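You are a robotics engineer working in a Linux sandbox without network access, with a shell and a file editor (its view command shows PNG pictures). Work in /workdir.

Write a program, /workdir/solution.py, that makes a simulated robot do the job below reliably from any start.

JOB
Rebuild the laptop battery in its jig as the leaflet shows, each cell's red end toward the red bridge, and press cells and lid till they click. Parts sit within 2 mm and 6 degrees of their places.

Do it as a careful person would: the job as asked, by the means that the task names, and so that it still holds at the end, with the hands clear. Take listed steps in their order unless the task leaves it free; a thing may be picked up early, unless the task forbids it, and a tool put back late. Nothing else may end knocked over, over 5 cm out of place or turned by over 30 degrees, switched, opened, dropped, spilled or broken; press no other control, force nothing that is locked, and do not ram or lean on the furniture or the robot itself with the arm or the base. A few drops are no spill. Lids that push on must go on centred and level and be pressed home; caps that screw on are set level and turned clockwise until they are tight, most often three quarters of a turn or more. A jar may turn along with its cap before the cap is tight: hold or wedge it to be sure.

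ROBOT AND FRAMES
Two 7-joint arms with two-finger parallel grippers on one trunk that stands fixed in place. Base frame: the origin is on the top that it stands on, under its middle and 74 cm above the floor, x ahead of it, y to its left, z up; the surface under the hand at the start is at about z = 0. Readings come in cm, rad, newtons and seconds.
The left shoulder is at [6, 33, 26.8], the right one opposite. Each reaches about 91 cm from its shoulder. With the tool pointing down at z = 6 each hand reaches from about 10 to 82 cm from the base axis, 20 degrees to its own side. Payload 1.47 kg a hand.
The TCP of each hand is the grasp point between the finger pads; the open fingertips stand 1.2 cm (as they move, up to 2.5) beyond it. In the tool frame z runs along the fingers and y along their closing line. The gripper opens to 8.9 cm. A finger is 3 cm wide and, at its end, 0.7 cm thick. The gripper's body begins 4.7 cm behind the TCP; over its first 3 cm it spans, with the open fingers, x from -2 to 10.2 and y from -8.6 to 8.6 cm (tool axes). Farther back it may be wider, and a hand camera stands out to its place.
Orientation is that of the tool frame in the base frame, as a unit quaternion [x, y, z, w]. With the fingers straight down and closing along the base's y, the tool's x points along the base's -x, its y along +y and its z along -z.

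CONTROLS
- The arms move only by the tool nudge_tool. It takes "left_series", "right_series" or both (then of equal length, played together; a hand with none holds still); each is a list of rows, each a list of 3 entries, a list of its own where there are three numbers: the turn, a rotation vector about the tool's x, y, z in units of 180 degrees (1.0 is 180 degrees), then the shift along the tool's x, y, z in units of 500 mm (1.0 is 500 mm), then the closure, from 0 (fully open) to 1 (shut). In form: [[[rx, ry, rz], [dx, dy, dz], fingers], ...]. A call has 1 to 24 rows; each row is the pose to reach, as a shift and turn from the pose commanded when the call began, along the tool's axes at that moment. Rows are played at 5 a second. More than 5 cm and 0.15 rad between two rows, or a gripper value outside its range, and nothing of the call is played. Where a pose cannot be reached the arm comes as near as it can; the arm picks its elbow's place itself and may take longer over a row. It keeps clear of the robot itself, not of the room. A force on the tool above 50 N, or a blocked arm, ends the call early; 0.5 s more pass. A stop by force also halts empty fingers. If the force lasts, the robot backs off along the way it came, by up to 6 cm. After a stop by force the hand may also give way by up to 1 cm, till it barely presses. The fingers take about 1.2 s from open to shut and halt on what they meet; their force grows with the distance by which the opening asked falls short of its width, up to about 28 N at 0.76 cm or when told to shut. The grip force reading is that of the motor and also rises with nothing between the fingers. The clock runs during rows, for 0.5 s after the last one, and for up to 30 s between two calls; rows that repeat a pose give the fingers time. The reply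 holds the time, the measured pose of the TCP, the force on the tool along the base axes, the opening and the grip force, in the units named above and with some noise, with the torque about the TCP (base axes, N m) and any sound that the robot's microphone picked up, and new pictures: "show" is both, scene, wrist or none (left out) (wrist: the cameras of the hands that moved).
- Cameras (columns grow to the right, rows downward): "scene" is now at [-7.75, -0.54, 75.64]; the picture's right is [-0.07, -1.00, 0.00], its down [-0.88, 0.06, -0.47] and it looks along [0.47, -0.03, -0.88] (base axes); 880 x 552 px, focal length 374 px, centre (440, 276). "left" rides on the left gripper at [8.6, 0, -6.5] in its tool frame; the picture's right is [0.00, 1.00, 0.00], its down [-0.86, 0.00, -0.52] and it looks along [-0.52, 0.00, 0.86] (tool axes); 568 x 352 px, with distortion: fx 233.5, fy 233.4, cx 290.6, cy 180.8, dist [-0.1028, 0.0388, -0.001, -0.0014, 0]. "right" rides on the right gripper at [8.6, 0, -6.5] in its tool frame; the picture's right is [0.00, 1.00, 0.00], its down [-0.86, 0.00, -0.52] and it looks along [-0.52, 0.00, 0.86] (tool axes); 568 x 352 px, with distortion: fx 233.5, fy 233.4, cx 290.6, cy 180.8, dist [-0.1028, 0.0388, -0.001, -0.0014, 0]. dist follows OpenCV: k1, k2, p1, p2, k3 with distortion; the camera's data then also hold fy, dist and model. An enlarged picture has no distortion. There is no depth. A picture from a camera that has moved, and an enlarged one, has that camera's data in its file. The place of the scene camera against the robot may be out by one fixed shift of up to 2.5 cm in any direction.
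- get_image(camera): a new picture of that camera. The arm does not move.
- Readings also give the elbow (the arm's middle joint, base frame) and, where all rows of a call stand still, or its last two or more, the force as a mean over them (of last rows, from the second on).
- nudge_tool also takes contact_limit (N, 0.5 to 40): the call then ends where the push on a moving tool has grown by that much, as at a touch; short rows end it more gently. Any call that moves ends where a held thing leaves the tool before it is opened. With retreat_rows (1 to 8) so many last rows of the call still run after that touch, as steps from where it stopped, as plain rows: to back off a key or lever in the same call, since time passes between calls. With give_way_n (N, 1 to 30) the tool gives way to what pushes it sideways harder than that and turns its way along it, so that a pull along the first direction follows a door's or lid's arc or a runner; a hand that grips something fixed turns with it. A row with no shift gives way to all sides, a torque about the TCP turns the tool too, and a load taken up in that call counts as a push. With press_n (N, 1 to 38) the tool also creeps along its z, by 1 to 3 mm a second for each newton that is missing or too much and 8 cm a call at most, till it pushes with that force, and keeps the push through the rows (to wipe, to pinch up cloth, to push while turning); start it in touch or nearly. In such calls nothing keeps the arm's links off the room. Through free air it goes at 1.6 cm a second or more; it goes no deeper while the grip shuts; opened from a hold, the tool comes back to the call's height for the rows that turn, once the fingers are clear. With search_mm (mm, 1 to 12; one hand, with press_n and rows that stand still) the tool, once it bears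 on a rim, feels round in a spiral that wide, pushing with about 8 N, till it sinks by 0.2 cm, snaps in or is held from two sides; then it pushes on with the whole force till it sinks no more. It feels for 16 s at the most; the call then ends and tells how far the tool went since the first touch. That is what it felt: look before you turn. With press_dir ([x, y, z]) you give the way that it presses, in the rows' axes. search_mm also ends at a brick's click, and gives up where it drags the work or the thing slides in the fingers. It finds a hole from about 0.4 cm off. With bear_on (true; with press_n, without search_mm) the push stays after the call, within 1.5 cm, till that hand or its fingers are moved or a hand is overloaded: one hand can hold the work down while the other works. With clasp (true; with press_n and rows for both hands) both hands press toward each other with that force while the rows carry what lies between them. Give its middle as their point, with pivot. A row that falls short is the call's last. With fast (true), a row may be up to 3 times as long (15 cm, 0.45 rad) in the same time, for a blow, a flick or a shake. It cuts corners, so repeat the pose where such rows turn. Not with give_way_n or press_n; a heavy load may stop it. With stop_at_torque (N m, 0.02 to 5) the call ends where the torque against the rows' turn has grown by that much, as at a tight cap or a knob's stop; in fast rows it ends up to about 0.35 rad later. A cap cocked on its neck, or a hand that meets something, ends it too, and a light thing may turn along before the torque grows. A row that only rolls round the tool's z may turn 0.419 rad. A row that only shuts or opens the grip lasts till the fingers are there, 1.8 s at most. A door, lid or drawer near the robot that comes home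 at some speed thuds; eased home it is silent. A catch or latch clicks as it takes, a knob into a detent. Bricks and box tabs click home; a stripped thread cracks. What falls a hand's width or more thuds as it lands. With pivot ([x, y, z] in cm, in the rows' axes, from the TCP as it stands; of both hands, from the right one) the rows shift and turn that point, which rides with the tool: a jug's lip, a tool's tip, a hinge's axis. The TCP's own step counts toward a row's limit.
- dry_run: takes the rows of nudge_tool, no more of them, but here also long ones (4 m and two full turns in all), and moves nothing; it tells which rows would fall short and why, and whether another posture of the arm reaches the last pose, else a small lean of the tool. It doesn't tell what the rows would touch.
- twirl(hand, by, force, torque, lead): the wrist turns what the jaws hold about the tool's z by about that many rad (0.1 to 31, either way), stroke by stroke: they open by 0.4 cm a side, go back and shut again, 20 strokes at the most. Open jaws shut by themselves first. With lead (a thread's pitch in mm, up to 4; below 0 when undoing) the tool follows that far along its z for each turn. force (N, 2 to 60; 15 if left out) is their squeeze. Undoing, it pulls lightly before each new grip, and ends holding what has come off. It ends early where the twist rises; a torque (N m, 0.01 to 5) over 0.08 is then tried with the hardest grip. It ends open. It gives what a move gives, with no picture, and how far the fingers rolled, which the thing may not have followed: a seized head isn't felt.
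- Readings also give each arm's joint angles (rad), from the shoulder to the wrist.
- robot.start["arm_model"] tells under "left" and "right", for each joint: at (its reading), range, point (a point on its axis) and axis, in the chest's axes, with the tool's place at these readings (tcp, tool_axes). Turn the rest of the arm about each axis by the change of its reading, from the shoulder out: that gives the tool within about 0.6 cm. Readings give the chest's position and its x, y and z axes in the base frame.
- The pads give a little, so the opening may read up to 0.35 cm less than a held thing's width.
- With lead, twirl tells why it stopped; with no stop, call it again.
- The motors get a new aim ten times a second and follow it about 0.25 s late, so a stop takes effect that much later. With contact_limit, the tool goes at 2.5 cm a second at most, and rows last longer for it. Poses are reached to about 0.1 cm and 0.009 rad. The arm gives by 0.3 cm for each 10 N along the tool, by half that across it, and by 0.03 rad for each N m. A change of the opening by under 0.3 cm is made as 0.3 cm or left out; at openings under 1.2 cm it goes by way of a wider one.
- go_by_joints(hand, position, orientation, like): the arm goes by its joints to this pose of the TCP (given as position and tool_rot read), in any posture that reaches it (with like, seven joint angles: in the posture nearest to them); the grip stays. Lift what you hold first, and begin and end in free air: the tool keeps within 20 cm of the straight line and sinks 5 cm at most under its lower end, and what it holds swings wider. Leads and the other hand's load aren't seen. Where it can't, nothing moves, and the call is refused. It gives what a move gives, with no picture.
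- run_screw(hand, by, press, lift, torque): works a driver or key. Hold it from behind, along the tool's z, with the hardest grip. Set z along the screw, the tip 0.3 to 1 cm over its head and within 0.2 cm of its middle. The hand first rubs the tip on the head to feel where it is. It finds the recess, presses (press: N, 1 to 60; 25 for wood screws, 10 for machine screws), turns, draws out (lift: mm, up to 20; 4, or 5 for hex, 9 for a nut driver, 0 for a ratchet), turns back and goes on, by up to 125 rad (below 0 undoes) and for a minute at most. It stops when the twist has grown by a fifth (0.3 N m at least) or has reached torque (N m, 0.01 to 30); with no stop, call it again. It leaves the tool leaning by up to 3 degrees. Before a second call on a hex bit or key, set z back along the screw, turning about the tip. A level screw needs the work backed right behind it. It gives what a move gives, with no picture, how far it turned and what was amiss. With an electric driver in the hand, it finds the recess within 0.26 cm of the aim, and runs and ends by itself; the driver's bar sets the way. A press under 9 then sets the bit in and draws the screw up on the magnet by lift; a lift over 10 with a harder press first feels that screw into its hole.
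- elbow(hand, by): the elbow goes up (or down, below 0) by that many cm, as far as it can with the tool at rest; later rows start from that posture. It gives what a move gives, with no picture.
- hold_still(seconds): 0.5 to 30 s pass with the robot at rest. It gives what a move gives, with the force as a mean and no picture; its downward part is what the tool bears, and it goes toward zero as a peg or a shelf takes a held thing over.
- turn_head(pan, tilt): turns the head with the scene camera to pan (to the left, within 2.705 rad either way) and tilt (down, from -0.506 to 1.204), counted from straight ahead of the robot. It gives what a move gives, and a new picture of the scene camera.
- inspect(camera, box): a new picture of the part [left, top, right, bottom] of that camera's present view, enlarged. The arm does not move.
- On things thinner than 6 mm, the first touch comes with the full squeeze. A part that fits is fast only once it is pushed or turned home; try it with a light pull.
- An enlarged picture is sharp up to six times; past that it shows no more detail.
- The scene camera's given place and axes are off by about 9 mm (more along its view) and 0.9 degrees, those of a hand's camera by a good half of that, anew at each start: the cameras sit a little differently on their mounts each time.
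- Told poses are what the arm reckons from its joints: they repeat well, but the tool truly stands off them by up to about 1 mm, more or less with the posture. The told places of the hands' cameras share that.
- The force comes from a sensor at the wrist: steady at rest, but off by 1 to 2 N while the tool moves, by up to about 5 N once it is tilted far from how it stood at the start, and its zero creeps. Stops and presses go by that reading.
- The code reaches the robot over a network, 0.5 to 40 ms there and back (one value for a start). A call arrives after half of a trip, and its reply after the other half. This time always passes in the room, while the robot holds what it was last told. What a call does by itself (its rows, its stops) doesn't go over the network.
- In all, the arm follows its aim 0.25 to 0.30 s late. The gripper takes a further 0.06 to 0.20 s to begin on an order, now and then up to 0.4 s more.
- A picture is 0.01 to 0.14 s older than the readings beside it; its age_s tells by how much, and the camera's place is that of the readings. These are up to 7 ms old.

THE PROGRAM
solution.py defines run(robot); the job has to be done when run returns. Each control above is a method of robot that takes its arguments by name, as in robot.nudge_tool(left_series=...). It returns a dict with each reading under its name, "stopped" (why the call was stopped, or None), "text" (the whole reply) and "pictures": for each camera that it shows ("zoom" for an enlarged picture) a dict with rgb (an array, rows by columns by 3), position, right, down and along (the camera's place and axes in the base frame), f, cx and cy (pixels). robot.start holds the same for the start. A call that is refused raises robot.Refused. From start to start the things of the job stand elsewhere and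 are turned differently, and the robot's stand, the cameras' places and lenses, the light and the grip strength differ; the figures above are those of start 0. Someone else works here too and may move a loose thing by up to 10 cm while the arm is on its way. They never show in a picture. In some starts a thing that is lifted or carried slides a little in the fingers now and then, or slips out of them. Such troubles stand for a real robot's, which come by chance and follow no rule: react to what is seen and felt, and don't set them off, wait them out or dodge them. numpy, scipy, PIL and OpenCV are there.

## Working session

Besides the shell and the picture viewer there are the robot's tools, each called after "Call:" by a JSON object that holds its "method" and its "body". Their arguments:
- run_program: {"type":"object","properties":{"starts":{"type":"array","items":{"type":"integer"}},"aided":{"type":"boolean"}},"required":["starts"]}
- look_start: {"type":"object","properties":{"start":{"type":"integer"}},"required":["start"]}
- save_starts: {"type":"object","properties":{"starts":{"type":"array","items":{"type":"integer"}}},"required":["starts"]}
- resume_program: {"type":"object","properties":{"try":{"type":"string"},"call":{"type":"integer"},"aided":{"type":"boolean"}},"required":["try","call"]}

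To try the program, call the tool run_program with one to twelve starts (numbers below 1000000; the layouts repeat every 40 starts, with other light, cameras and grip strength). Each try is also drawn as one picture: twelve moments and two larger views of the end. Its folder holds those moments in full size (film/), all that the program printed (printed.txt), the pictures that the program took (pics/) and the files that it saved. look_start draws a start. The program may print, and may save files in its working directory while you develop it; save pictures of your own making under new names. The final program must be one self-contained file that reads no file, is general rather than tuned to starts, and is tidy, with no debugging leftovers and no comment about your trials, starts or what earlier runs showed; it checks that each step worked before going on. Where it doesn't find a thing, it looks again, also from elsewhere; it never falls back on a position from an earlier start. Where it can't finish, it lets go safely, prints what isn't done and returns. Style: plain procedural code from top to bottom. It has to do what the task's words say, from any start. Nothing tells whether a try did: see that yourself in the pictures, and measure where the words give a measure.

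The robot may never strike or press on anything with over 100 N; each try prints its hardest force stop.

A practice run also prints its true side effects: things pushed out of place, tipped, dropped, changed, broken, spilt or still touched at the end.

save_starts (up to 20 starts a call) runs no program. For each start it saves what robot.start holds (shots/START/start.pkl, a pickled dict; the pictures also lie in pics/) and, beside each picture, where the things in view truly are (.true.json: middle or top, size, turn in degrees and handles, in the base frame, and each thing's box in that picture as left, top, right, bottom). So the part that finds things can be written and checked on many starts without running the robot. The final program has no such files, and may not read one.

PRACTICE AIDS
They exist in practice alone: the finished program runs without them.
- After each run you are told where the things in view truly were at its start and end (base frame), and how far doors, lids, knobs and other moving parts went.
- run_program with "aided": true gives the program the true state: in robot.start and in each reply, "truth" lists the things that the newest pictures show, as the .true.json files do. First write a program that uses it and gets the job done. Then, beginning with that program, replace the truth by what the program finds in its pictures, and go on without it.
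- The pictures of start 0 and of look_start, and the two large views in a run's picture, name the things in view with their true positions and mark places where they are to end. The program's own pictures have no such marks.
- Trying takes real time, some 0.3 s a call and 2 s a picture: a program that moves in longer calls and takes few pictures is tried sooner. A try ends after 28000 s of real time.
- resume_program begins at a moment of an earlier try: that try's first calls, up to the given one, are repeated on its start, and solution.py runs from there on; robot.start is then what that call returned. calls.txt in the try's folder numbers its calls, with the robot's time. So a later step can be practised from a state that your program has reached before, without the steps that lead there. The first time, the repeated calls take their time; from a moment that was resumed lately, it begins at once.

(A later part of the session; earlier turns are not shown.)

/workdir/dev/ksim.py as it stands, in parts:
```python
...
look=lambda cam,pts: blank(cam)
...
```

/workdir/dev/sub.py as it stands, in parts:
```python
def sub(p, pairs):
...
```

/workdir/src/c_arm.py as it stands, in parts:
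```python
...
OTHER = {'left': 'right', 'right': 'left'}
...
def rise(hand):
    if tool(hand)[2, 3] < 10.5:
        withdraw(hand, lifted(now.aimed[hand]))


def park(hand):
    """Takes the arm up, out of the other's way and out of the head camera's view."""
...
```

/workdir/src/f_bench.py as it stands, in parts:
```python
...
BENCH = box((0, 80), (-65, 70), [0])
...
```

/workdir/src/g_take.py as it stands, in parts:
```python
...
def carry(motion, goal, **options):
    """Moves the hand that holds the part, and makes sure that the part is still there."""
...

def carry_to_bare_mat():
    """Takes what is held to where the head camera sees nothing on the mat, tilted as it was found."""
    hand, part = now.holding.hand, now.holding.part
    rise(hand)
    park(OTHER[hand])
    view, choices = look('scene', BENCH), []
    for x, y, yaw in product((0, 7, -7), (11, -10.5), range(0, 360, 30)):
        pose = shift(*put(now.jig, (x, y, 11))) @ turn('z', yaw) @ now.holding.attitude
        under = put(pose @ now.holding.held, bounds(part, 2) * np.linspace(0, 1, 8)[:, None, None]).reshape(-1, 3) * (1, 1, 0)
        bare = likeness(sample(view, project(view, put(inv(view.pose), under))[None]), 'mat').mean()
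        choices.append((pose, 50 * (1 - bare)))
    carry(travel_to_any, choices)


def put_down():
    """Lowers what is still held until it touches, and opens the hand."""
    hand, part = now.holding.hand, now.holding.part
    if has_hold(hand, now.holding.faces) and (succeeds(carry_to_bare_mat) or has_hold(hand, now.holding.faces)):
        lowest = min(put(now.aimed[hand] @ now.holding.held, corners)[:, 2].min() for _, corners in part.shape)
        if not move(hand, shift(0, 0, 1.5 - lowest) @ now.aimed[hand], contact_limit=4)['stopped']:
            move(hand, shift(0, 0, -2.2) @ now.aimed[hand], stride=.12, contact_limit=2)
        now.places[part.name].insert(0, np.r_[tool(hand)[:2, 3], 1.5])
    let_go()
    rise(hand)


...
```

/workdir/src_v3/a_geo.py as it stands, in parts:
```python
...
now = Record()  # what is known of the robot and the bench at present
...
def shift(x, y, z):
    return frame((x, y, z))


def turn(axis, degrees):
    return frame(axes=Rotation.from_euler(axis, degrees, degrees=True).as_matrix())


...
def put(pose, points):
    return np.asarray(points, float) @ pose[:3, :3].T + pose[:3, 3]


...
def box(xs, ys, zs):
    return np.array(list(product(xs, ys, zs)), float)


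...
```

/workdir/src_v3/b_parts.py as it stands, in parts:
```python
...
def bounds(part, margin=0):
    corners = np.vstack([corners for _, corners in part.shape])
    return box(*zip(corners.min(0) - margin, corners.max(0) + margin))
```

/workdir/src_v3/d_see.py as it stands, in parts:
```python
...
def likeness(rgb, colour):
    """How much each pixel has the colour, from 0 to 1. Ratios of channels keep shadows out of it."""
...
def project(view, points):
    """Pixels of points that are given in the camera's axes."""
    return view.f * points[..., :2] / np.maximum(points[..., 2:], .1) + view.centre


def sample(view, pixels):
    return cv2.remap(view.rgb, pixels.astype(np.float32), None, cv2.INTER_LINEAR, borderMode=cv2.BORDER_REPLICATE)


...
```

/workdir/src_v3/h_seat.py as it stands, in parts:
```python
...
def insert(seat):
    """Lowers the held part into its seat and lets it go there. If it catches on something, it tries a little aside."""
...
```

```bash
cd /workdir && cat dev/sub.py && cat dev/trace.py && cat dev/debug.py | head -80 && ls runs | tail -20
```

```text
def sub(p, pairs):
    s=open(p).read()
    for a,b in pairs:
        if isinstance(a,tuple):
            i=s.index(a[0]); j=s.index(a[1],i) if a[1] else len(s); s=s[:i]+b+s[j:]
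        else:
            assert a in s,(p,a); s=s.replace(a,b)
    open(p,'w').write(s)

LIMIT, MAXT, DBG.troubles, DBG.out = 1500, 25, [], open('trace.txt', 'w')
_print = print
def print(*a, file=None): _print(*a, file=DBG.out, flush=True)
def wrap(name, after=None, before=None):
    f = globals()[name]
    def g(*a, **k):
        if before: before(*a, **k)
        t = time.process_time()
        r = f(*a, **k)
        if after: after(r, *a, **k)
        if time.process_time() - t > 8 and name not in ('fit_part', 'get_bearings', 'pick_up', 'insert'): say(name, 'cpu', round(time.process_time() - t, 1))
        return r
    g.__name__ = name
    globals()[name] = g
def say(*a): print(f'#{DBG.n} t={now.readings.get("clock", 0):.0f}', *a)
def r2(x): return np.round(x, 2)
_fit = fit
def fit(views, shape, guess, slack, *a, **k):
    r = _fit(views, shape, guess, slack, *a, **k)
    DBG.fits.append((views, shape, r[0], r[1], k.get('covers', a[1] if len(a) > 1 else ()))); del DBG.fits[:-40]
    return r
def showlast(tag, i=-1):
    v, sh, p, s, c = DBG.fits[i]; show(tag, v, sh, p, c); return round(float(s), 2)
def shares(fs): return [round(float(f[3]), 2) for f in fs]
_call2 = call
def call(control, **a):
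    if DBG.n > LIMIT: raise SystemExit('call limit')
    r = _call2(control, **a)
    for line in r['text'].splitlines():
        if line.startswith('heard'): say(line, a.get('press_n', ''))
    if r.get('stopped') and not (a.get('contact_limit') and 'left the tool' not in r['stopped']): say('STOP', control, r['stopped'][:150])
    return r
_Trouble = Trouble
class Trouble(_Trouble):
    def __init__(self, m):
        super().__init__(m); say('TROUBLE', m); DBG.troubles.append(f'{DBG.n}:{m}')
        if len(DBG.troubles) > MAXT: raise SystemExit('too many troubles')
wrap('measure_room', lambda r, *a: say('room', r2([now.wall, now.back, *now.leaflet])))
wrap('calibrate', lambda r, hand: say('cal', hand, r2(six(now.jig)), r2(dif(now.lens[hand].mount, now.mount[hand])), showlast('cal'), r2(now.lens[hand].balance)))
wrap('get_bearings', lambda r: checkpoint('0'))
wrap('check_jig', lambda r: say('check jig', r2(six(now.jig))))
wrap('survey', lambda r, parts: say('survey', ' '.join(k + ':' + ''.join('(%.0f,%.0f)' % tuple(p[:2]) for p in v) for k, v in now.places.items())))
def _spot(r, view, part):
    if view.covers:
        im = None
        for p, s, _ in r: im = draw(view, loose_shape(part, p), p, im=im)
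        if im is None: im = np.clip(view.rgb, 0, 255).astype(np.uint8)
        cv2.imwrite(f'fit_{DBG.n:04d}_spot.jpg', im[..., ::-1]); say('spot', part.name, [round(float(x[1]), 2) for x in r])
        keep('spot', views=[view], part=part.name, r=r)
wrap('spot', _spot)
def _match(r, views, part, place):
    if len(views) > 1:
        show('match', views, loose_shape(part, r[0]), r[0]); say('match', part.name, r2(six(r[0])), r2(r[1])); keep('match', views=views, part=part.name, place=place, pose=r[0])
wrap('match', _match)
wrap('choose_hold', lambda h, hand, part, pose, *a: say('hold', h.hand, f'cost {h.cost:.1f} {h.faces.use} width {h.faces.width} lean {lean_of(h.target):.0f} bite {r2(bite(h.faces, h.held))} held', r2(six(h.held))))
_refine = refine
def refine(part, pose, views):
    try: return _refine(part, pose, views)
    finally:
        v, sh, p, s, c = DBG.fits[-2]
        show('close', views, sh, p, c); say('refine', r2(dif(pose, p)), shares(DBG.fits[-2:]))
        keep('close', views=views, part=part.name, pose=p, guess=pose)
wrap('grasp', lambda r, part, pose, view, hold: say('grasp', bool(r), 'gap', gap(hold.hand), r2(dif(hold.held, r.held)) if r else ''))
_both = look_from_both
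def look_from_both(hand, part, seat):
    try: DBG.views = _both(hand, part, seat); return DBG.views
    finally:
        say('  jig', r2(six(now.jig)), shares(DBG.fits[-2:]), r2(dif(now.jig, DBG.fits[-1][2])))
        for i in (-2, -1): showlast(f'jig{i + 2}', i)
        DBG.fits.clear()
_held = sight_held
def sight_held(seat):
    h = now.holding; h0 = h.held.copy(); DBG.views = None
    try: _held(seat)
    finally:
        if DBG.views:
            show('held', DBG.views, shape_at_jig(h.part), DBG.views[0].tool @ h.held)
            say('  held moved', r2(dif(frame(h0[:3, 3]), frame(h.held[:3, 3]) @ frame(axes=h.held[:3, :3] @ h0[:3, :3].T))), shares(DBG.fits))
            keep('held', views=DBG.views, part=h.part.name, held0=h0, held=h.held, jig=now.jig, seat=seat)
_seated = sight_seated
def sight_seated(part, seat):
    r, DBG.views = None, None
    try: r = _seated(part, seat); return r
    finally:
        if DBG.views:
            p = r[1] if r else now.jig @ seat
            show('mis', DBG.views, shape_at_jig(part), p, covers(now.jig))
            say('  seated', r2(dif(now.jig @ seat, p)), shares(DBG.fits), verdict(part, seat, r)); keep('mis', views=DBG.views, part=part.name, jig=now.jig, seat=seat)
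wrap('let_go', None, lambda: say('  let go at', r2(six(inv(now.jig) @ tool(now.holding.hand) @ now.holding.held))))
wrap('press', None, lambda *a: say('  press'))
wrap('hand_over', None, lambda *a: say('hand over'))
wrap('put_down', None, lambda *a: say('put down'))
wrap('do_step', None, lambda part, seat: (checkpoint(f'{len(now.done)}_{DBG.n}'), say('STEP', len(now.done), part.name)))
_run = run
def run(robot):
    try:
        if RESUME:
            globals().update(begin=lambda robot: restore(robot, RESUME), get_bearings=lambda: None)
        _run(robot)
    except BaseException: _print(traceback.format_exc()[-700:])
    say('END'); _print('done', len(now.done), 'calls', DBG.n, '; '.join(DBG.troubles)[:500])

# ================= development wrapper (not in the final program) =================
import pickle, time, traceback, os, json
np.set_printoptions(precision=3, suppress=True, linewidth=170)
DBG = Record(n=0, fits=[], log=open('calls.log', 'w'))
def six(T): return np.r_[T[:3,3],Rotation.from_matrix(T[:3,:3]).as_euler('ZYX',degrees=True)]
def dif(A, B): d = between(A, B); return np.r_[d[:3], np.degrees(d[3:])]
_call = call
def call(control, **a):
    DBG.n += 1
    try: r = _call(control, **a)
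    except Exception as e:
        DBG.n -= 1; print(f'#{DBG.n} {control} REFUSED {e}', joints(a.get('hand','left')), np.array(a.get('like',0))); raise
    DBG.log.write(f'#{DBG.n} {control} { {k: (v if "series" not in k else np.r_[v[-1][0], np.array(v[-1][1]) * 50, v[-1][2]]) for k, v in a.items()} }\n{r["text"]}\n'); DBG.log.flush()
    return r
def checkpoint(name):
    pickle.dump((DBG.n, {k: v for k, v in vars(now).items() if k not in ('robot', 'readings')}), open(f'cp_{name}.pkl', 'wb'))
    print(f'== checkpoint {name} at call {DBG.n}')
def restore(robot, path):
    DBG.n, d = pickle.load(open(path, 'rb')); vars(now).update(d); now.robot, now.readings = robot, dict(robot.start); now.done = STEPS[:len(now.done)]
    vars(now).setdefault('blocks', []); vars(now).setdefault('misses', []); now.aimed = {h: tool(h) for h in SIDE}; now.closure = {h: float(np.clip(1 - gap(h) / OPEN, 0, 1)) for h in SIDE}
def draw(view,shape,pose,covers=(),reach=.1,gain=1.3,im=None):
    if im is None: im=(255*(np.clip(view.rgb,0,255)/255)**(1/gain)).astype(np.uint8)
    P,N,ok=edges(view,shape,pose,reach,list(covers)+[solid(c,-.03)@inv(pose) for _,c in shape])
    m=(P*N).sum(1)
    for p,o,e,z in zip(project(view,P),ok,m,P[:,2]):
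        c=(255,0,255) if not o else (0,255,255) if abs(e)<max(.06,1.2*z/view.f) else (255,255,0)
        cv2.circle(im,tuple((p*16).astype(int)),18,c,-1,cv2.LINE_AA,4)
    return im
def show(tag, views, shape, pose, covers=()):
    for k, v in enumerate(views):
        cv2.imwrite(f'fit_{DBG.n:04d}_{tag}_{k}.jpg', draw(v, shape, pose, covers)[..., ::-1])
def keep(tag, **d):
    d = {k: ([Record(**{**vars(x), 'rgb': x.rgb.astype(np.uint8)}) for x in v] if k == 'views' else v) for k, v in d.items()}
    pickle.dump(d, open(f'keep_{DBG.n:04d}_{tag}.pkl', 'wb'))
021_start70
021_start71
021_start73
021_start74
021_start75
022_start68
023_start70
024_start102
024_start107
024_start61
024_start64
024_start65
024_start68
024_start69
024_start73
024_start84
024_start99
025_start107
026_start107
027_start107
```

```bash
cd /workdir && rm -rf src_v4 && cp -r src src_v4 && python3 - <<'E'
import sys; sys.path.insert(0,'dev')
from sub import sub
sub('src/g_take.py',[(('def carry_to_bare_mat():','def put_down():'),'''def bareness(view, corners):
    """How much of the bench under a box a picture shows as bare mat."""
    under = corners.mean(0) + np.multiply.outer(np.linspace(0, 1, 8), corners - corners.mean(0))
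    return likeness(sample(view, project(view, put(inv(view.pose), under * (1, 1, 0)))), 'mat').mean()


def carry_to_bare_mat():
    """Takes what is held, tilted as it was found, to where there is nothing on the mat under it or the hand's camera."""
    hand, part = now.holding.hand, now.holding.part
    rise(hand)
    park(OTHER[hand])
    view, choices = look('scene', BENCH), []
    for x, y, yaw in product((0, 7, -7), (11, -10.5), range(0, 360, 30)):
        pose = shift(*put(now.jig, (x, y, 11))) @ turn('z', yaw) @ now.holding.attitude
        under_part = bareness(view, put(pose @ now.holding.held, bounds(part, 2)))
        under_camera = bareness(view, put(pose @ now.mount[hand], box((-3, 3), (-3, 3), (-3, 1))))
        choices.append((pose, 50 * (1 - under_part) + 15 * (1 - under_camera)))
    carry(travel_to_any, choices)


''')])
E
dev/b.sh; cat dev/ksim.py | head -70
```

```text
"""kinematic dry run of the whole program with true poses"""
exec(open('/workdir/dev/off.py').read())
NAMES={'protection board':BOARD,'red contact bridge':RED,'blue contact bridge':BLUE,'white contact bridge':WHITE,'battery lid':LID,'round cell':CELL}
class Robot:
    class Refused(Exception): pass
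    def __init__(s,start): s.start=start; s.r={k:v for k,v in start.items() if k!='pictures'}; s.n=0; s.notes=[]; s.path=0
    def reply(s,text=''): s.n+=1; return dict(s.r,stopped=None,text=text)
    def set(s,h,q):
        s.path+=abs(np.array(q)-s.r[h+'_joint angles'])[:6].max()
        a,o=links(h,q); s.r[h+'_joint angles']=list(q); s.r[h+'_position']=o[0,6]; s.r[h+'_tool_rot']=Rotation.from_matrix(a[0,6]).as_quat()
    def go_by_joints(s,hand,position,orientation,like): s.set(hand,like); return s.reply()
    def nudge_tool(s,left_series=None,right_series=None,press_n=None,**k):
        h='left' if left_series else 'right'; rows=left_series or right_series; T=now.aimed[h]; r=rows[-1]
        goal=T@twist(np.r_[np.array(r[1])*50,np.array(r[0])*np.pi]); q0=joints(h)
        s.r[h+'_finger_gap']=(1-r[2])*OPEN if r[2]<1 else G.width
        if norm(between(T,goal))>.01:
            Q=postures(h,goal)
            if not len(Q): s.notes.append(f'{h} unreachable {goal[:3,3].round()}'); return s.reply()
            q=Q[norm(Q-q0,axis=1).argmin()]; c=clearance(h,q[None],gap(h),True)[0]
            if c<-.1:
                C,r=balls(h,q,gap(h)); x,y,z=C[0].T; foot,right,left=now.leaflet
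                D={'wall':now.wall-y-r,'leaf':np.max([.93*(foot+.4*z-x),right-y,y-left,z-27],0)-r,'table':(z-2-r)[:-4]}
                k=min(D,key=lambda k:D[k].min()); k=f'{k}{D[k].argmin()}' if D[k].min()<c+.01 else 'robot' if clearance(h,q[None],gap(h),True,PARKED)[0]<c+.01 else 'other'
                s.notes.append(f'{len(now.done)} {h[0]} {k} {c:.1f} z{goal[2,3]:.0f} {sys._getframe(3).f_code.co_name}'+(f' {goal[:3,3].round()} q{q.round(1)} from{q0.round(1)}' if c<-2 else ''))
            s.set(h,q); s.r[h+'_position']=goal[:3,3]
        return s.reply('heard: snap' if press_n else '')
G=Record()
blank=lambda cam: Record(rgb=np.full((50,50,3),(60,90,120),np.float32),pose=shift(30,0,90)@DOWN,tool=tool(cam) if cam in SIDE else None,f=30,centre=np.array([25,25]),covers=[])
look=lambda cam,pts: blank(cam)
_room=measure_room
def measure_room(v,m): now.wall,now.back,now.leaflet=max(G.wall-m,49),G.back-m,(G.leaf[0]-m,G.leaf[1]-m,G.leaf[2]+m)
sight_jig=lambda cam,a:(blank(cam),G.jig)
balance_colours=lambda *a:0
calibrate_head=lambda:0
fit=lambda views,shape,guess,*a,**k:(guess,1)
spot=lambda v,part:[(p,1,p[:3,3]) for k,p in G.things if k is part]
is_loose=confirms=lambda *a:True
match=lambda views,part,place:min(((p,1) for k,p in G.things if k is part),key=lambda x:norm(x[0][:3,3]-place))
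_grasp=grasp
def grasp(part,pose,view,hold):
    G.width=hold.faces.width; G.things=[(k,p) for k,p in G.things if p is not pose]; G.log.append(f'{hold.hand[0]}{hold.cost:.0f}' if hasattr(hold,'cost') else f'H{(inv(now.jig)@pose)[:2,3].round()}l{lean_of(hold.target):.0f}'); return _grasp(part,pose,view,hold)
_put=put_down
def put_down():
    h=now.holding; _put(); p=tool(h.hand)@h.held; p=level(p); p[2,3]=.9 if h.part is not BOARD else 1; G.things.append((h.part,p))
_T=Trouble
class Trouble(_T):
    def __init__(s,m): super().__init__(m); R.notes.append(f'{len(now.done)} {m} in {sys._getframe(2).f_code.co_name}')
print=lambda *a,**k:0
import builtins
for s in eval(sys.argv[1]):
    t0=time.time(); st=pickle.load(open(f'shots/{s}/start.pkl','rb')); p=st['pictures']['scene']; v=mkview(p,cv2.GaussianBlur(p['rgb'].astype(np.float32),(0,0),.7))
    w=v.rgb[(v.rgb[...,1]>150)&(v.rgb.max(2)<245)]; v.rgb*=np.median(w[:,1:2]/w,0); _room(v,0)
    T=json.load(open(f'shots/{s}/pics/000_scene.true.json'))['things']; c=[t for t in T if t['name']=='battery shell'][0]['centre']
    mid=now.leaflet[2]-20; G.wall,G.back,G.leaf=c[1]+59.5,c[0]+44,(c[0]+22,mid-21,mid+21); G.jig=shift(*c[:2],0)@turn('z',-90); G.log=[]
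    G.things=[(NAMES[t['name']],shift(*t['centre'])@turn('z',t['yaw'])) for t in T if t['name'] in NAMES]
    missing=12-len(G.things)
    while sum(k is CELL for k,_ in G.things)<6: G.things.append((CELL,shift(c[0]+3,c[1]+30,2.5)))
    R=Robot(st); run(R)
    builtins.print(s,'done',len(now.done),'calls',R.n,f'path {R.path:.0f} {time.time()-t0:.0f}s',' '.join(G.log),'|',' ; '.join(R.notes)[:int(sys.argv[2]) if len(sys.argv)>2 else 300],flush=True)
```

Call:
{"method": "run_program", "body": {"starts": [121,126,130,137,143,146,149,153,156,158]}}

```text
start 121: the program ran to its end; ended at 734 s after 467 calls; force stops 1, the hardest at 50 N; side effects: none; picture: runs/028_start121/film.png
truly, at the start (base frame, cm): protection board middle [42.2, -21.3, 2.6], turned 1.0 degrees; blue contact bridge middle [20.9, -22.4, 1.6], turned 1.0 degrees; white contact bridge middle [25.7, -22.3, 1.6], turned 1.0 degrees; white contact bridge middle [30.5, -22.1, 1.6], turned 1.0 degrees; red contact bridge middle [35.3, -22.0, 1.6], turned 1.0 degrees; round cell middle [40.5, 37.6, 1.6], turned -105.0 degrees; round cell middle [17.3, 19.9, 1.9], turned 38.0 degrees; round cell middle [28.8, 31.3, 2.5], turned 90.0 degrees; round cell middle [32.7, 35.9, 1.9], turned 87.0 degrees; round cell middle [45.3, 26.9, 0.9], turned 133.0 degrees; round cell middle [36.3, 22.3, 2.5], turned 90.0 degrees; battery lid middle [31.9, -31.8, 1.5], turned 1.0 degrees; cell tray middle [28.8, 26.8, 1.0], turned -90.0 degrees; battery leaflet middle [58.2, -0.6, 13.3], turned -90.0 degrees; pack parts tray middle [31.8, -27.3, 0.8], turned -89.0 degrees; battery shell middle [25.8, -0.2, 2.0], turned -90.0 degrees
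truly, at the end (base frame, cm): protection board middle [25.8, -11.0, 2.6], turned -90.0 degrees; round cell middle [27.6, 1.3, 2.6], turned -90.0 degrees; round cell middle [24.1, 1.3, 2.6], turned -90.0 degrees; round cell middle [24.1, 8.3, 2.6], turned -90.0 degrees; round cell middle [27.6, -5.7, 2.6], turned -90.0 degrees; round cell middle [24.1, -5.7, 2.6], turned -90.0 degrees; battery lid middle [25.8, -0.1, 3.0], turned -90.0 degrees
done 12 calls 467 342:the right arm was stopped (right hand): the held thing left the tool; the commanded pose is now the measured one; 342:the cell slipped out

start 126: the program ran to its end; ended at 890 s after 561 calls; force stops 0; side effects: none; picture: runs/028_start126/film.png
truly, at the start (base frame, cm): protection board middle [43.8, -26.2, 2.2], turned 70.0 degrees; blue contact bridge middle [25.0, -27.0, 1.6], turned 0.0 degrees; white contact bridge middle [29.8, -27.0, 1.6], turned 0.0 degrees; white contact bridge middle [34.6, -27.0, 1.6], turned 0.0 degrees; red contact bridge middle [39.4, -27.0, 1.6], turned 0.0 degrees; round cell middle [26.3, 26.3, 2.5], turned -90.0 degrees; round cell middle [26.3, 17.3, 2.5], turned 90.0 degrees; round cell middle [33.8, 26.3, 2.5], turned 90.0 degrees; round cell middle [32.1, 13.8, 1.8], turned 126.0 degrees; round cell middle [38.0, 26.7, 1.5], turned -90.0 degrees; round cell middle [48.6, 15.9, 1.4], turned 157.0 degrees; battery lid middle [35.8, -36.7, 1.5], turned 0.0 degrees; pack parts tray middle [35.8, -32.2, 0.8], turned -90.0 degrees; battery shell middle [30.8, -5.2, 2.0], turned -90.0 degrees; cell tray middle [33.8, 21.8, 1.0], turned -90.0 degrees; pack jig middle [30.8, -5.2, 1.0], turned -90.0 degrees
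truly, at the end (base frame, cm): protection board middle [30.8, -16.0, 2.6], turned -90.0 degrees; blue contact bridge middle [30.9, 6.8, 2.6], turned -91.0 degrees; white contact bridge middle [30.9, -0.2, 2.6], turned 89.0 degrees; white contact bridge middle [30.9, -7.2, 2.6], turned 89.0 degrees; red contact bridge middle [30.8, -14.2, 2.6], turned 90.0 degrees; round cell middle [29.1, -3.7, 2.6], turned -90.0 degrees; round cell middle [32.6, 3.3, 2.6], turned -90.0 degrees; round cell middle [32.6, -3.7, 2.6], turned -90.0 degrees; round cell middle [32.6, -10.7, 2.6], turned -90.0 degrees; round cell middle [29.1, 3.3, 2.6], turned -90.0 degrees; round cell middle [29.1, -10.7, 2.6], turned -90.0 degrees; battery lid middle [30.9, -5.1, 3.0], turned -90.0 degrees
done 12 calls 561 249:the cell slipped out; 268:the left arm was stopped (left hand): the held thing left the tool; the commanded pose is now the measured one; 268:the cell slipped out

start 130: the program ran to its end; ended at 874 s after 558 calls; force stops 0; side effects: none; picture: runs/028_start130/film.png
truly, at the start (base frame, cm): protection board middle [43.9, -30.3, 2.2], turned 100.0 degrees; blue contact bridge middle [25.0, -30.7, 1.6], turned 1.0 degrees; white contact bridge middle [29.8, -30.6, 1.6], turned 1.0 degrees; white contact bridge middle [34.6, -30.4, 1.6], turned 1.0 degrees; red contact bridge middle [39.4, -30.3, 1.6], turned 1.0 degrees; round cell middle [31.4, 5.5, 0.9], turned 166.0 degrees; round cell middle [22.7, 13.1, 1.8], turned 59.0 degrees; round cell middle [38.9, 30.9, 0.9], turned -1.0 degrees; round cell middle [29.7, 18.6, 1.5], turned 83.0 degrees; round cell middle [47.5, 21.7, 0.9], turned 117.0 degrees; round cell middle [43.8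, 12.3, 1.8], turned 5.0 degrees; battery lid middle [36.0, -40.1, 1.5], turned 1.0 degrees; battery leaflet middle [62.5, -9.2, 13.3], turned -90.0 degrees; pack parts tray middle [35.9, -35.6, 0.8], turned -89.0 degrees; battery shell middle [30.8, -10.2, 2.0], turned -90.0 degrees; pack jig middle [30.8, -10.2, 1.0], turned -90.0 degrees
truly, at the end (base frame, cm): protection board middle [30.9, -21.1, 2.6], turned -90.0 degrees; white contact bridge middle [30.9, -5.3, 2.6], turned 89.0 degrees; red contact bridge middle [30.9, -19.2, 2.6], turned -90.0 degrees; round cell middle [29.1, -1.7, 2.6], turned -90.0 degrees; round cell middle [29.1, -15.7, 2.6], turned -90.0 degrees; round cell middle [32.6, -15.7, 2.6], turned -90.0 degrees; round cell middle [29.1, -8.7, 2.6], turned -90.0 degrees; battery lid middle [30.9, -10.1, 3.0], turned -90.0 degrees
done 12 calls 558 366:the fingers cannot get at the cell

start 137: the program ran to its end; ended at 824 s after 526 calls; force stops 0; side effects: none; picture: runs/028_start137/film.png
truly, at the start (base frame, cm): protection board middle [43.9, -33.5, 2.2], turned 43.0 degrees; blue contact bridge middle [20.0, -32.0, 1.6], turned 0.0 degrees; white contact bridge middle [24.8, -32.0, 1.6], turned 0.0 degrees; white contact bridge middle [29.6, -32.0, 1.6], turned 0.0 degrees; red contact bridge middle [34.4, -32.0, 1.6], turned 0.0 degrees; round cell middle [20.7, 6.7, 1.8], turned 75.0 degrees; round cell middle [15.1, 16.0, 0.9], turned 83.0 degrees; round cell middle [19.7, 25.1, 1.8], turned 59.0 degrees; round cell middle [25.3, 18.2, 1.5], turned -88.0 degrees; round cell middle [32.2, 18.5, 1.5], turned -120.0 degrees; round cell middle [42.9, 24.2, 0.9], turned -65.0 degrees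; battery lid middle [30.8, -41.7, 1.5], turned 0.0 degrees; battery leaflet middle [57.4, -6.6, 13.3], turned -87.0 degrees; cell tray middle [28.8, 16.8, 1.0], turned -90.0 degrees; pack parts tray middle [30.8, -37.2, 0.8], turned -90.0 degrees; battery shell middle [25.8, -10.2, 2.0], turned -90.0 degrees
truly, at the end (base frame, cm): protection board middle [25.8, -21.0, 2.6], turned -90.0 degrees; white contact bridge middle [25.9, -12.3, 2.6], turned 90.0 degrees; white contact bridge middle [25.9, -5.2, 2.6], turned 90.0 degrees; red contact bridge middle [25.8, -19.3, 2.6], turned 90.0 degrees; round cell middle [24.1, -1.7, 2.6], turned -90.0 degrees; round cell middle [24.1, -8.7, 2.6], turned -90.0 degrees; round cell middle [24.1, -15.7, 2.6], turned -90.0 degrees; battery lid middle [25.9, -10.1, 3.0], turned -90.0 degrees
done 12 calls 526 198:the fingers missed the cell; 273:the right arm was stopped (right hand): the held thing left the tool; the commanded pose is now the measured one; 273:the cell slipped out

start 143: the program ran to its end; ended at 752 s after 498 calls; force stops 1, the hardest at 50 N; side effects: none; picture: runs/028_start143/film.png
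truly, at the start (base frame, cm): protection board middle [48.8, -26.1, 1.8], turned -23.0 degrees; blue contact bridge middle [25.0, -27.0, 1.6], turned 0.0 degrees; white contact bridge middle [29.8, -27.0, 1.6], turned 0.0 degrees; white contact bridge middle [34.6, -27.0, 1.6], turned 0.0 degrees; red contact bridge middle [39.4, -27.0, 1.6], turned 0.0 degrees; round cell middle [22.3, 29.5, 1.9], turned -102.0 degrees; round cell middle [14.4, 10.5, 0.9], turned 112.0 degrees; round cell middle [32.3, 30.0, 1.8], turned 34.0 degrees; round cell middle [33.9, 15.9, 2.5], turned 80.0 degrees; round cell middle [42.6, 21.4, 1.7], turned -172.0 degrees; round cell middle [49.4, 27.2, 0.9], turned -153.0 degrees; battery lid middle [35.8, -36.7, 1.5], turned 0.0 degrees; battery leaflet middle [62.8, -5.2, 13.3], turned -90.0 degrees; pack parts tray middle [35.8, -32.2, 0.8], turned -90.0 degrees; cell tray middle [33.8, 21.8, 1.0], turned -90.0 degrees; battery shell middle [30.8, -5.2, 2.0], turned -90.0 degrees
truly, at the end (base frame, cm): protection board middle [30.8, -16.1, 2.6], turned -90.0 degrees; red contact bridge middle [30.8, -14.3, 2.6], turned 90.0 degrees; round cell middle [29.1, 3.2, 2.6], turned -90.0 degrees; round cell middle [29.1, -3.8, 2.6], turned -90.0 degrees; round cell middle [32.6, 3.2, 2.6], turned -90.0 degrees; round cell middle [32.6, -3.8, 2.6], turned -90.0 degrees; battery lid middle [30.9, -5.2, 3.0], turned -90.0 degrees
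done 12 calls 498

start 146: the program ran to its end; ended at 738 s after 472 calls; force stops 0; side effects: none; picture: runs/028_start146/film.png
truly, at the start (base frame, cm): protection board middle [44.9, -35.2, 1.6], turned 94.0 degrees; blue contact bridge middle [24.9, -32.2, 1.6], turned -1.0 degrees; white contact bridge middle [29.7, -32.3, 1.6], turned -1.0 degrees; white contact bridge middle [34.5, -32.3, 1.6], turned -1.0 degrees; red contact bridge middle [39.3, -32.4, 1.6], turned -1.0 degrees; round cell middle [38.2, 28.0, 0.9], turned -7.0 degrees; round cell middle [30.2, 21.7, 1.5], turned -93.0 degrees; round cell middle [14.9, 18.1, 0.9], turned -58.0 degrees; round cell middle [16.6, 9.1, 0.9], turned -47.0 degrees; round cell middle [37.7, 19.4, 1.5], turned 56.0 degrees; round cell middle [48.1, 20.7, 0.9], turned 97.0 degrees; battery lid middle [35.5, -42.0, 1.5], turned -1.0 degrees; pack parts tray middle [35.6, -37.5, 0.8], turned -91.0 degrees; cell tray middle [33.8, 16.8, 1.0], turned -90.0 degrees; battery shell middle [30.8, -10.2, 2.0], turned -90.0 degrees; battery leaflet middle [61.8, -10.4, 13.3], turned -90.0 degrees
truly, at the end (base frame, cm): protection board middle [30.9, -21.1, 2.6], turned -90.0 degrees; blue contact bridge middle [30.9, 1.7, 2.6], turned 89.0 degrees; white contact bridge middle [30.9, -5.3, 2.6], turned -90.0 degrees; white contact bridge middle [30.8, -12.3, 2.6], turned 89.0 degrees; red contact bridge middle [30.9, -19.3, 2.6], turned -90.0 degrees; round cell middle [29.1, -8.8, 2.6], turned -90.0 degrees; round cell middle [32.6, -1.8, 2.6], turned -90.0 degrees; round cell middle [29.1, -1.8, 2.6], turned -90.0 degrees; round cell middle [29.1, -15.8, 2.6], turned -90.0 degrees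; battery lid middle [30.9, -10.2, 3.0], turned -90.0 degrees
done 12 calls 472

start 149: the program ran to its end; ended at 744 s after 492 calls; force stops 0; side effects: none; picture: runs/028_start149/film.png
truly, at the start (base frame, cm): protection board middle [46.2, -28.7, 2.3], turned 41.0 degrees; blue contact bridge middle [25.0, -25.4, 1.6], turned -4.0 degrees; white contact bridge middle [29.8, -25.8, 1.6], turned -4.0 degrees; white contact bridge middle [34.6, -26.2, 1.6], turned -4.0 degrees; red contact bridge middle [39.4, -26.5, 1.6], turned -4.0 degrees; round cell middle [32.1, 13.7, 1.8], turned 110.0 degrees; round cell middle [29.1, 25.0, 1.5], turned 66.0 degrees; round cell middle [32.5, 30.1, 1.5], turned -1.0 degrees; round cell middle [36.4, 9.3, 0.9], turned 133.0 degrees; round cell middle [39.7, 22.5, 1.5], turned -3.0 degrees; round cell middle [48.2, 26.6, 1.5], turned 178.0 degrees; battery lid middle [35.1, -35.9, 1.5], turned -4.0 degrees; battery leaflet middle [62.3, -13.8, 13.3], turned -90.0 degrees; cell tray middle [33.8, 21.8, 1.0], turned -90.0 degrees; battery shell middle [30.8, -5.2, 2.0], turned -90.0 degrees; pack parts tray middle [35.4, -31.4, 0.8], turned -94.0 degrees
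truly, at the end (base frame, cm): protection board middle [30.8, -16.1, 2.6], turned -90.0 degrees; white contact bridge middle [30.9, -7.3, 2.6], turned 89.0 degrees; red contact bridge middle [30.9, -14.2, 2.6], turned 90.0 degrees; round cell middle [32.6, -10.7, 2.6], turned -90.0 degrees; round cell middle [32.6, 3.3, 2.6], turned -90.0 degrees; round cell middle [29.1, -3.7, 2.6], turned -90.0 degrees; round cell middle [29.1, 3.3, 2.6], turned -90.0 degrees; round cell middle [29.1, -10.7, 2.6], turned -90.0 degrees; round cell middle [32.6, -3.7, 2.6], turned -90.0 degrees; battery lid middle [30.9, -5.1, 3.0], turned -90.0 degrees
done 12 calls 492

start 153: the program ran to its end; ended at 612 s after 420 calls; force stops 0; side effects: none; picture: runs/028_start153/film.png
truly, at the start (base frame, cm): protection board middle [43.6, -28.5, 2.1], turned 90.0 degrees; blue contact bridge middle [25.0, -27.0, 1.6], turned 0.0 degrees; white contact bridge middle [29.8, -27.0, 1.6], turned 0.0 degrees; white contact bridge middle [34.6, -27.0, 1.6], turned 0.0 degrees; red contact bridge middle [39.4, -27.0, 1.6], turned 0.0 degrees; round cell middle [23.4, 29.6, 1.8], turned 13.0 degrees; round cell middle [24.0, 14.8, 1.7], turned 106.0 degrees; round cell middle [35.2, 30.0, 1.7], turned -28.0 degrees; round cell middle [36.6, 9.2, 0.9], turned -43.0 degrees; round cell middle [37.9, 19.9, 1.5], turned 71.0 degrees; round cell middle [49.2, 21.5, 0.9], turned 56.0 degrees; battery lid middle [35.8, -36.7, 1.5], turned 0.0 degrees; pack parts tray middle [35.8, -32.2, 0.8], turned -90.0 degrees; battery shell middle [30.8, -5.2, 2.0], turned -90.0 degrees; cell tray middle [33.8, 21.8, 1.0], turned -90.0 degrees; pack jig middle [30.8, -5.2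, 1.0], turned -90.0 degrees
truly, at the end (base frame, cm): protection board middle [30.8, -16.2, 2.6], turned -90.0 degrees; blue contact bridge middle [30.6, 6.7, 2.8], turned 98.0 degrees; white contact bridge middle [29.7, -27.0, 1.6], turned 0.0 degrees; white contact bridge middle [34.5, -27.0, 1.6], turned 0.0 degrees; red contact bridge middle [30.8, -14.4, 2.6], turned 90.0 degrees; round cell middle [23.4, 29.6, 1.8], turned 13.0 degrees; round cell middle [24.0, 14.8, 1.7], turned 106.0 degrees; round cell middle [35.2, 30.0, 1.7], turned -28.0 degrees; round cell middle [36.6, 9.2, 0.9], turned -43.0 degrees; round cell middle [37.9, 19.9, 1.5], turned 71.0 degrees; round cell middle [49.2, 21.5, 0.9], turned 56.0 degrees; battery lid middle [35.8, -36.7, 1.5], turned 0.0 degrees
done 2 calls 420 136:the blue bridge slipped out; 157:the left arm was stopped (left hand): the held thing left the tool; the commanded pose is now the measured one; 157:the blue bridge slipped out; 178:the blue bridge is not where it was seen; 204:the blue bridge is not where it was seen; 231:the blue bridge is not where it was seen; 252:the blue bridge is not where it was seen; 296:the blue bridge is not where it was seen; 370:the fingers cannot get at the blue bridge; 402:the blue bridge is not where it was s

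start 156: the program ran to its end; ended at 656 s after 436 calls; force stops 0; side effects: none; picture: runs/028_start156/film.png
truly, at the start (base frame, cm): protection board middle [47.0, -26.5, 2.6], turned 0.0 degrees; blue contact bridge middle [25.7, -27.2, 1.6], turned 0.0 degrees; white contact bridge middle [30.5, -27.2, 1.6], turned 0.0 degrees; white contact bridge middle [35.3, -27.2, 1.6], turned 0.0 degrees; red contact bridge middle [40.1, -27.1, 1.6], turned 0.0 degrees; round cell middle [29.2, 13.7, 1.8], turned -95.0 degrees; round cell middle [22.2, 22.9, 1.9], turned 134.0 degrees; round cell middle [33.7, 25.9, 2.5], turned 87.0 degrees; round cell middle [31.1, 36.2, 0.9], turned 147.0 degrees; round cell middle [47.9, 17.2, 0.9], turned -60.0 degrees; round cell middle [50.9, 30.0, 0.9], turned -20.0 degrees; battery lid middle [36.6, -36.9, 1.5], turned 0.0 degrees; cell tray middle [33.5, 21.4, 1.0], turned -93.0 degrees; pack parts tray middle [36.6, -32.4, 0.8], turned -90.0 degrees; battery leaflet middle [62.8, -5.2, 13.3], turned -90.0 degrees; battery shell middle [30.8, -5.2, 2.0], turned -90.0 degrees
truly, at the end (base frame, cm): protection board middle [30.8, -16.1, 2.6], turned -90.0 degrees; round cell middle [29.1, -3.7, 2.6], turned -90.0 degrees; round cell middle [32.6, -3.7, 2.6], turned -90.0 degrees; round cell middle [29.1, -10.7, 2.6], turned -90.0 degrees; round cell middle [29.1, 3.3, 2.6], turned -90.0 degrees; battery lid middle [30.9, -5.1, 3.0], turned -90.0 degrees
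done 12 calls 436

start 158: the program ran to its end; ended at 764 s after 498 calls; force stops 0; side effects: none; picture: runs/028_start158/film.png
truly, at the start (base frame, cm): protection board middle [48.6, -22.7, 2.0], turned -81.0 degrees; blue contact bridge middle [25.0, -27.0, 1.6], turned 0.0 degrees; white contact bridge middle [29.8, -27.0, 1.6], turned 0.0 degrees; white contact bridge middle [34.6, -27.0, 1.6], turned 0.0 degrees; red contact bridge middle [39.4, -27.0, 1.6], turned 0.0 degrees; round cell middle [29.4, 40.3, 0.9], turned 159.0 degrees; round cell middle [18.4, 20.9, 0.9], turned 28.0 degrees; round cell middle [46.5, 11.0, 0.9], turned -104.0 degrees; round cell middle [32.6, 10.3, 0.9], turned -11.0 degrees; round cell middle [41.3, 26.3, 2.5], turned -90.0 degrees; round cell middle [49.2, 24.8, 0.9], turned 91.0 degrees; battery lid middle [35.8, -36.7, 1.5], turned 0.0 degrees; cell tray middle [33.8, 21.8, 1.0], turned -90.0 degrees; pack parts tray middle [35.8, -32.2, 0.8], turned -90.0 degrees; battery leaflet middle [63.5, -3.6, 13.3], turned -90.0 degrees; battery shell middle [30.8, -5.2, 2.0], turned -90.0 degrees
truly, at the end (base frame, cm): protection board middle [30.8, -16.0, 2.6], turned -90.0 degrees; round cell middle [29.1, 3.3, 2.6], turned -90.0 degrees; round cell middle [29.1, -10.7, 2.6], turned -90.0 degrees; round cell middle [29.1, -3.7, 2.6], turned -90.0 degrees; round cell middle [32.6, 3.3, 2.6], turned -90.0 degrees; round cell middle [32.6, -10.7, 2.6], turned -90.0 degrees; battery lid middle [30.9, -5.1, 3.0], turned -90.0 degrees
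done 12 calls 498 195:the fingers missed the cell
```

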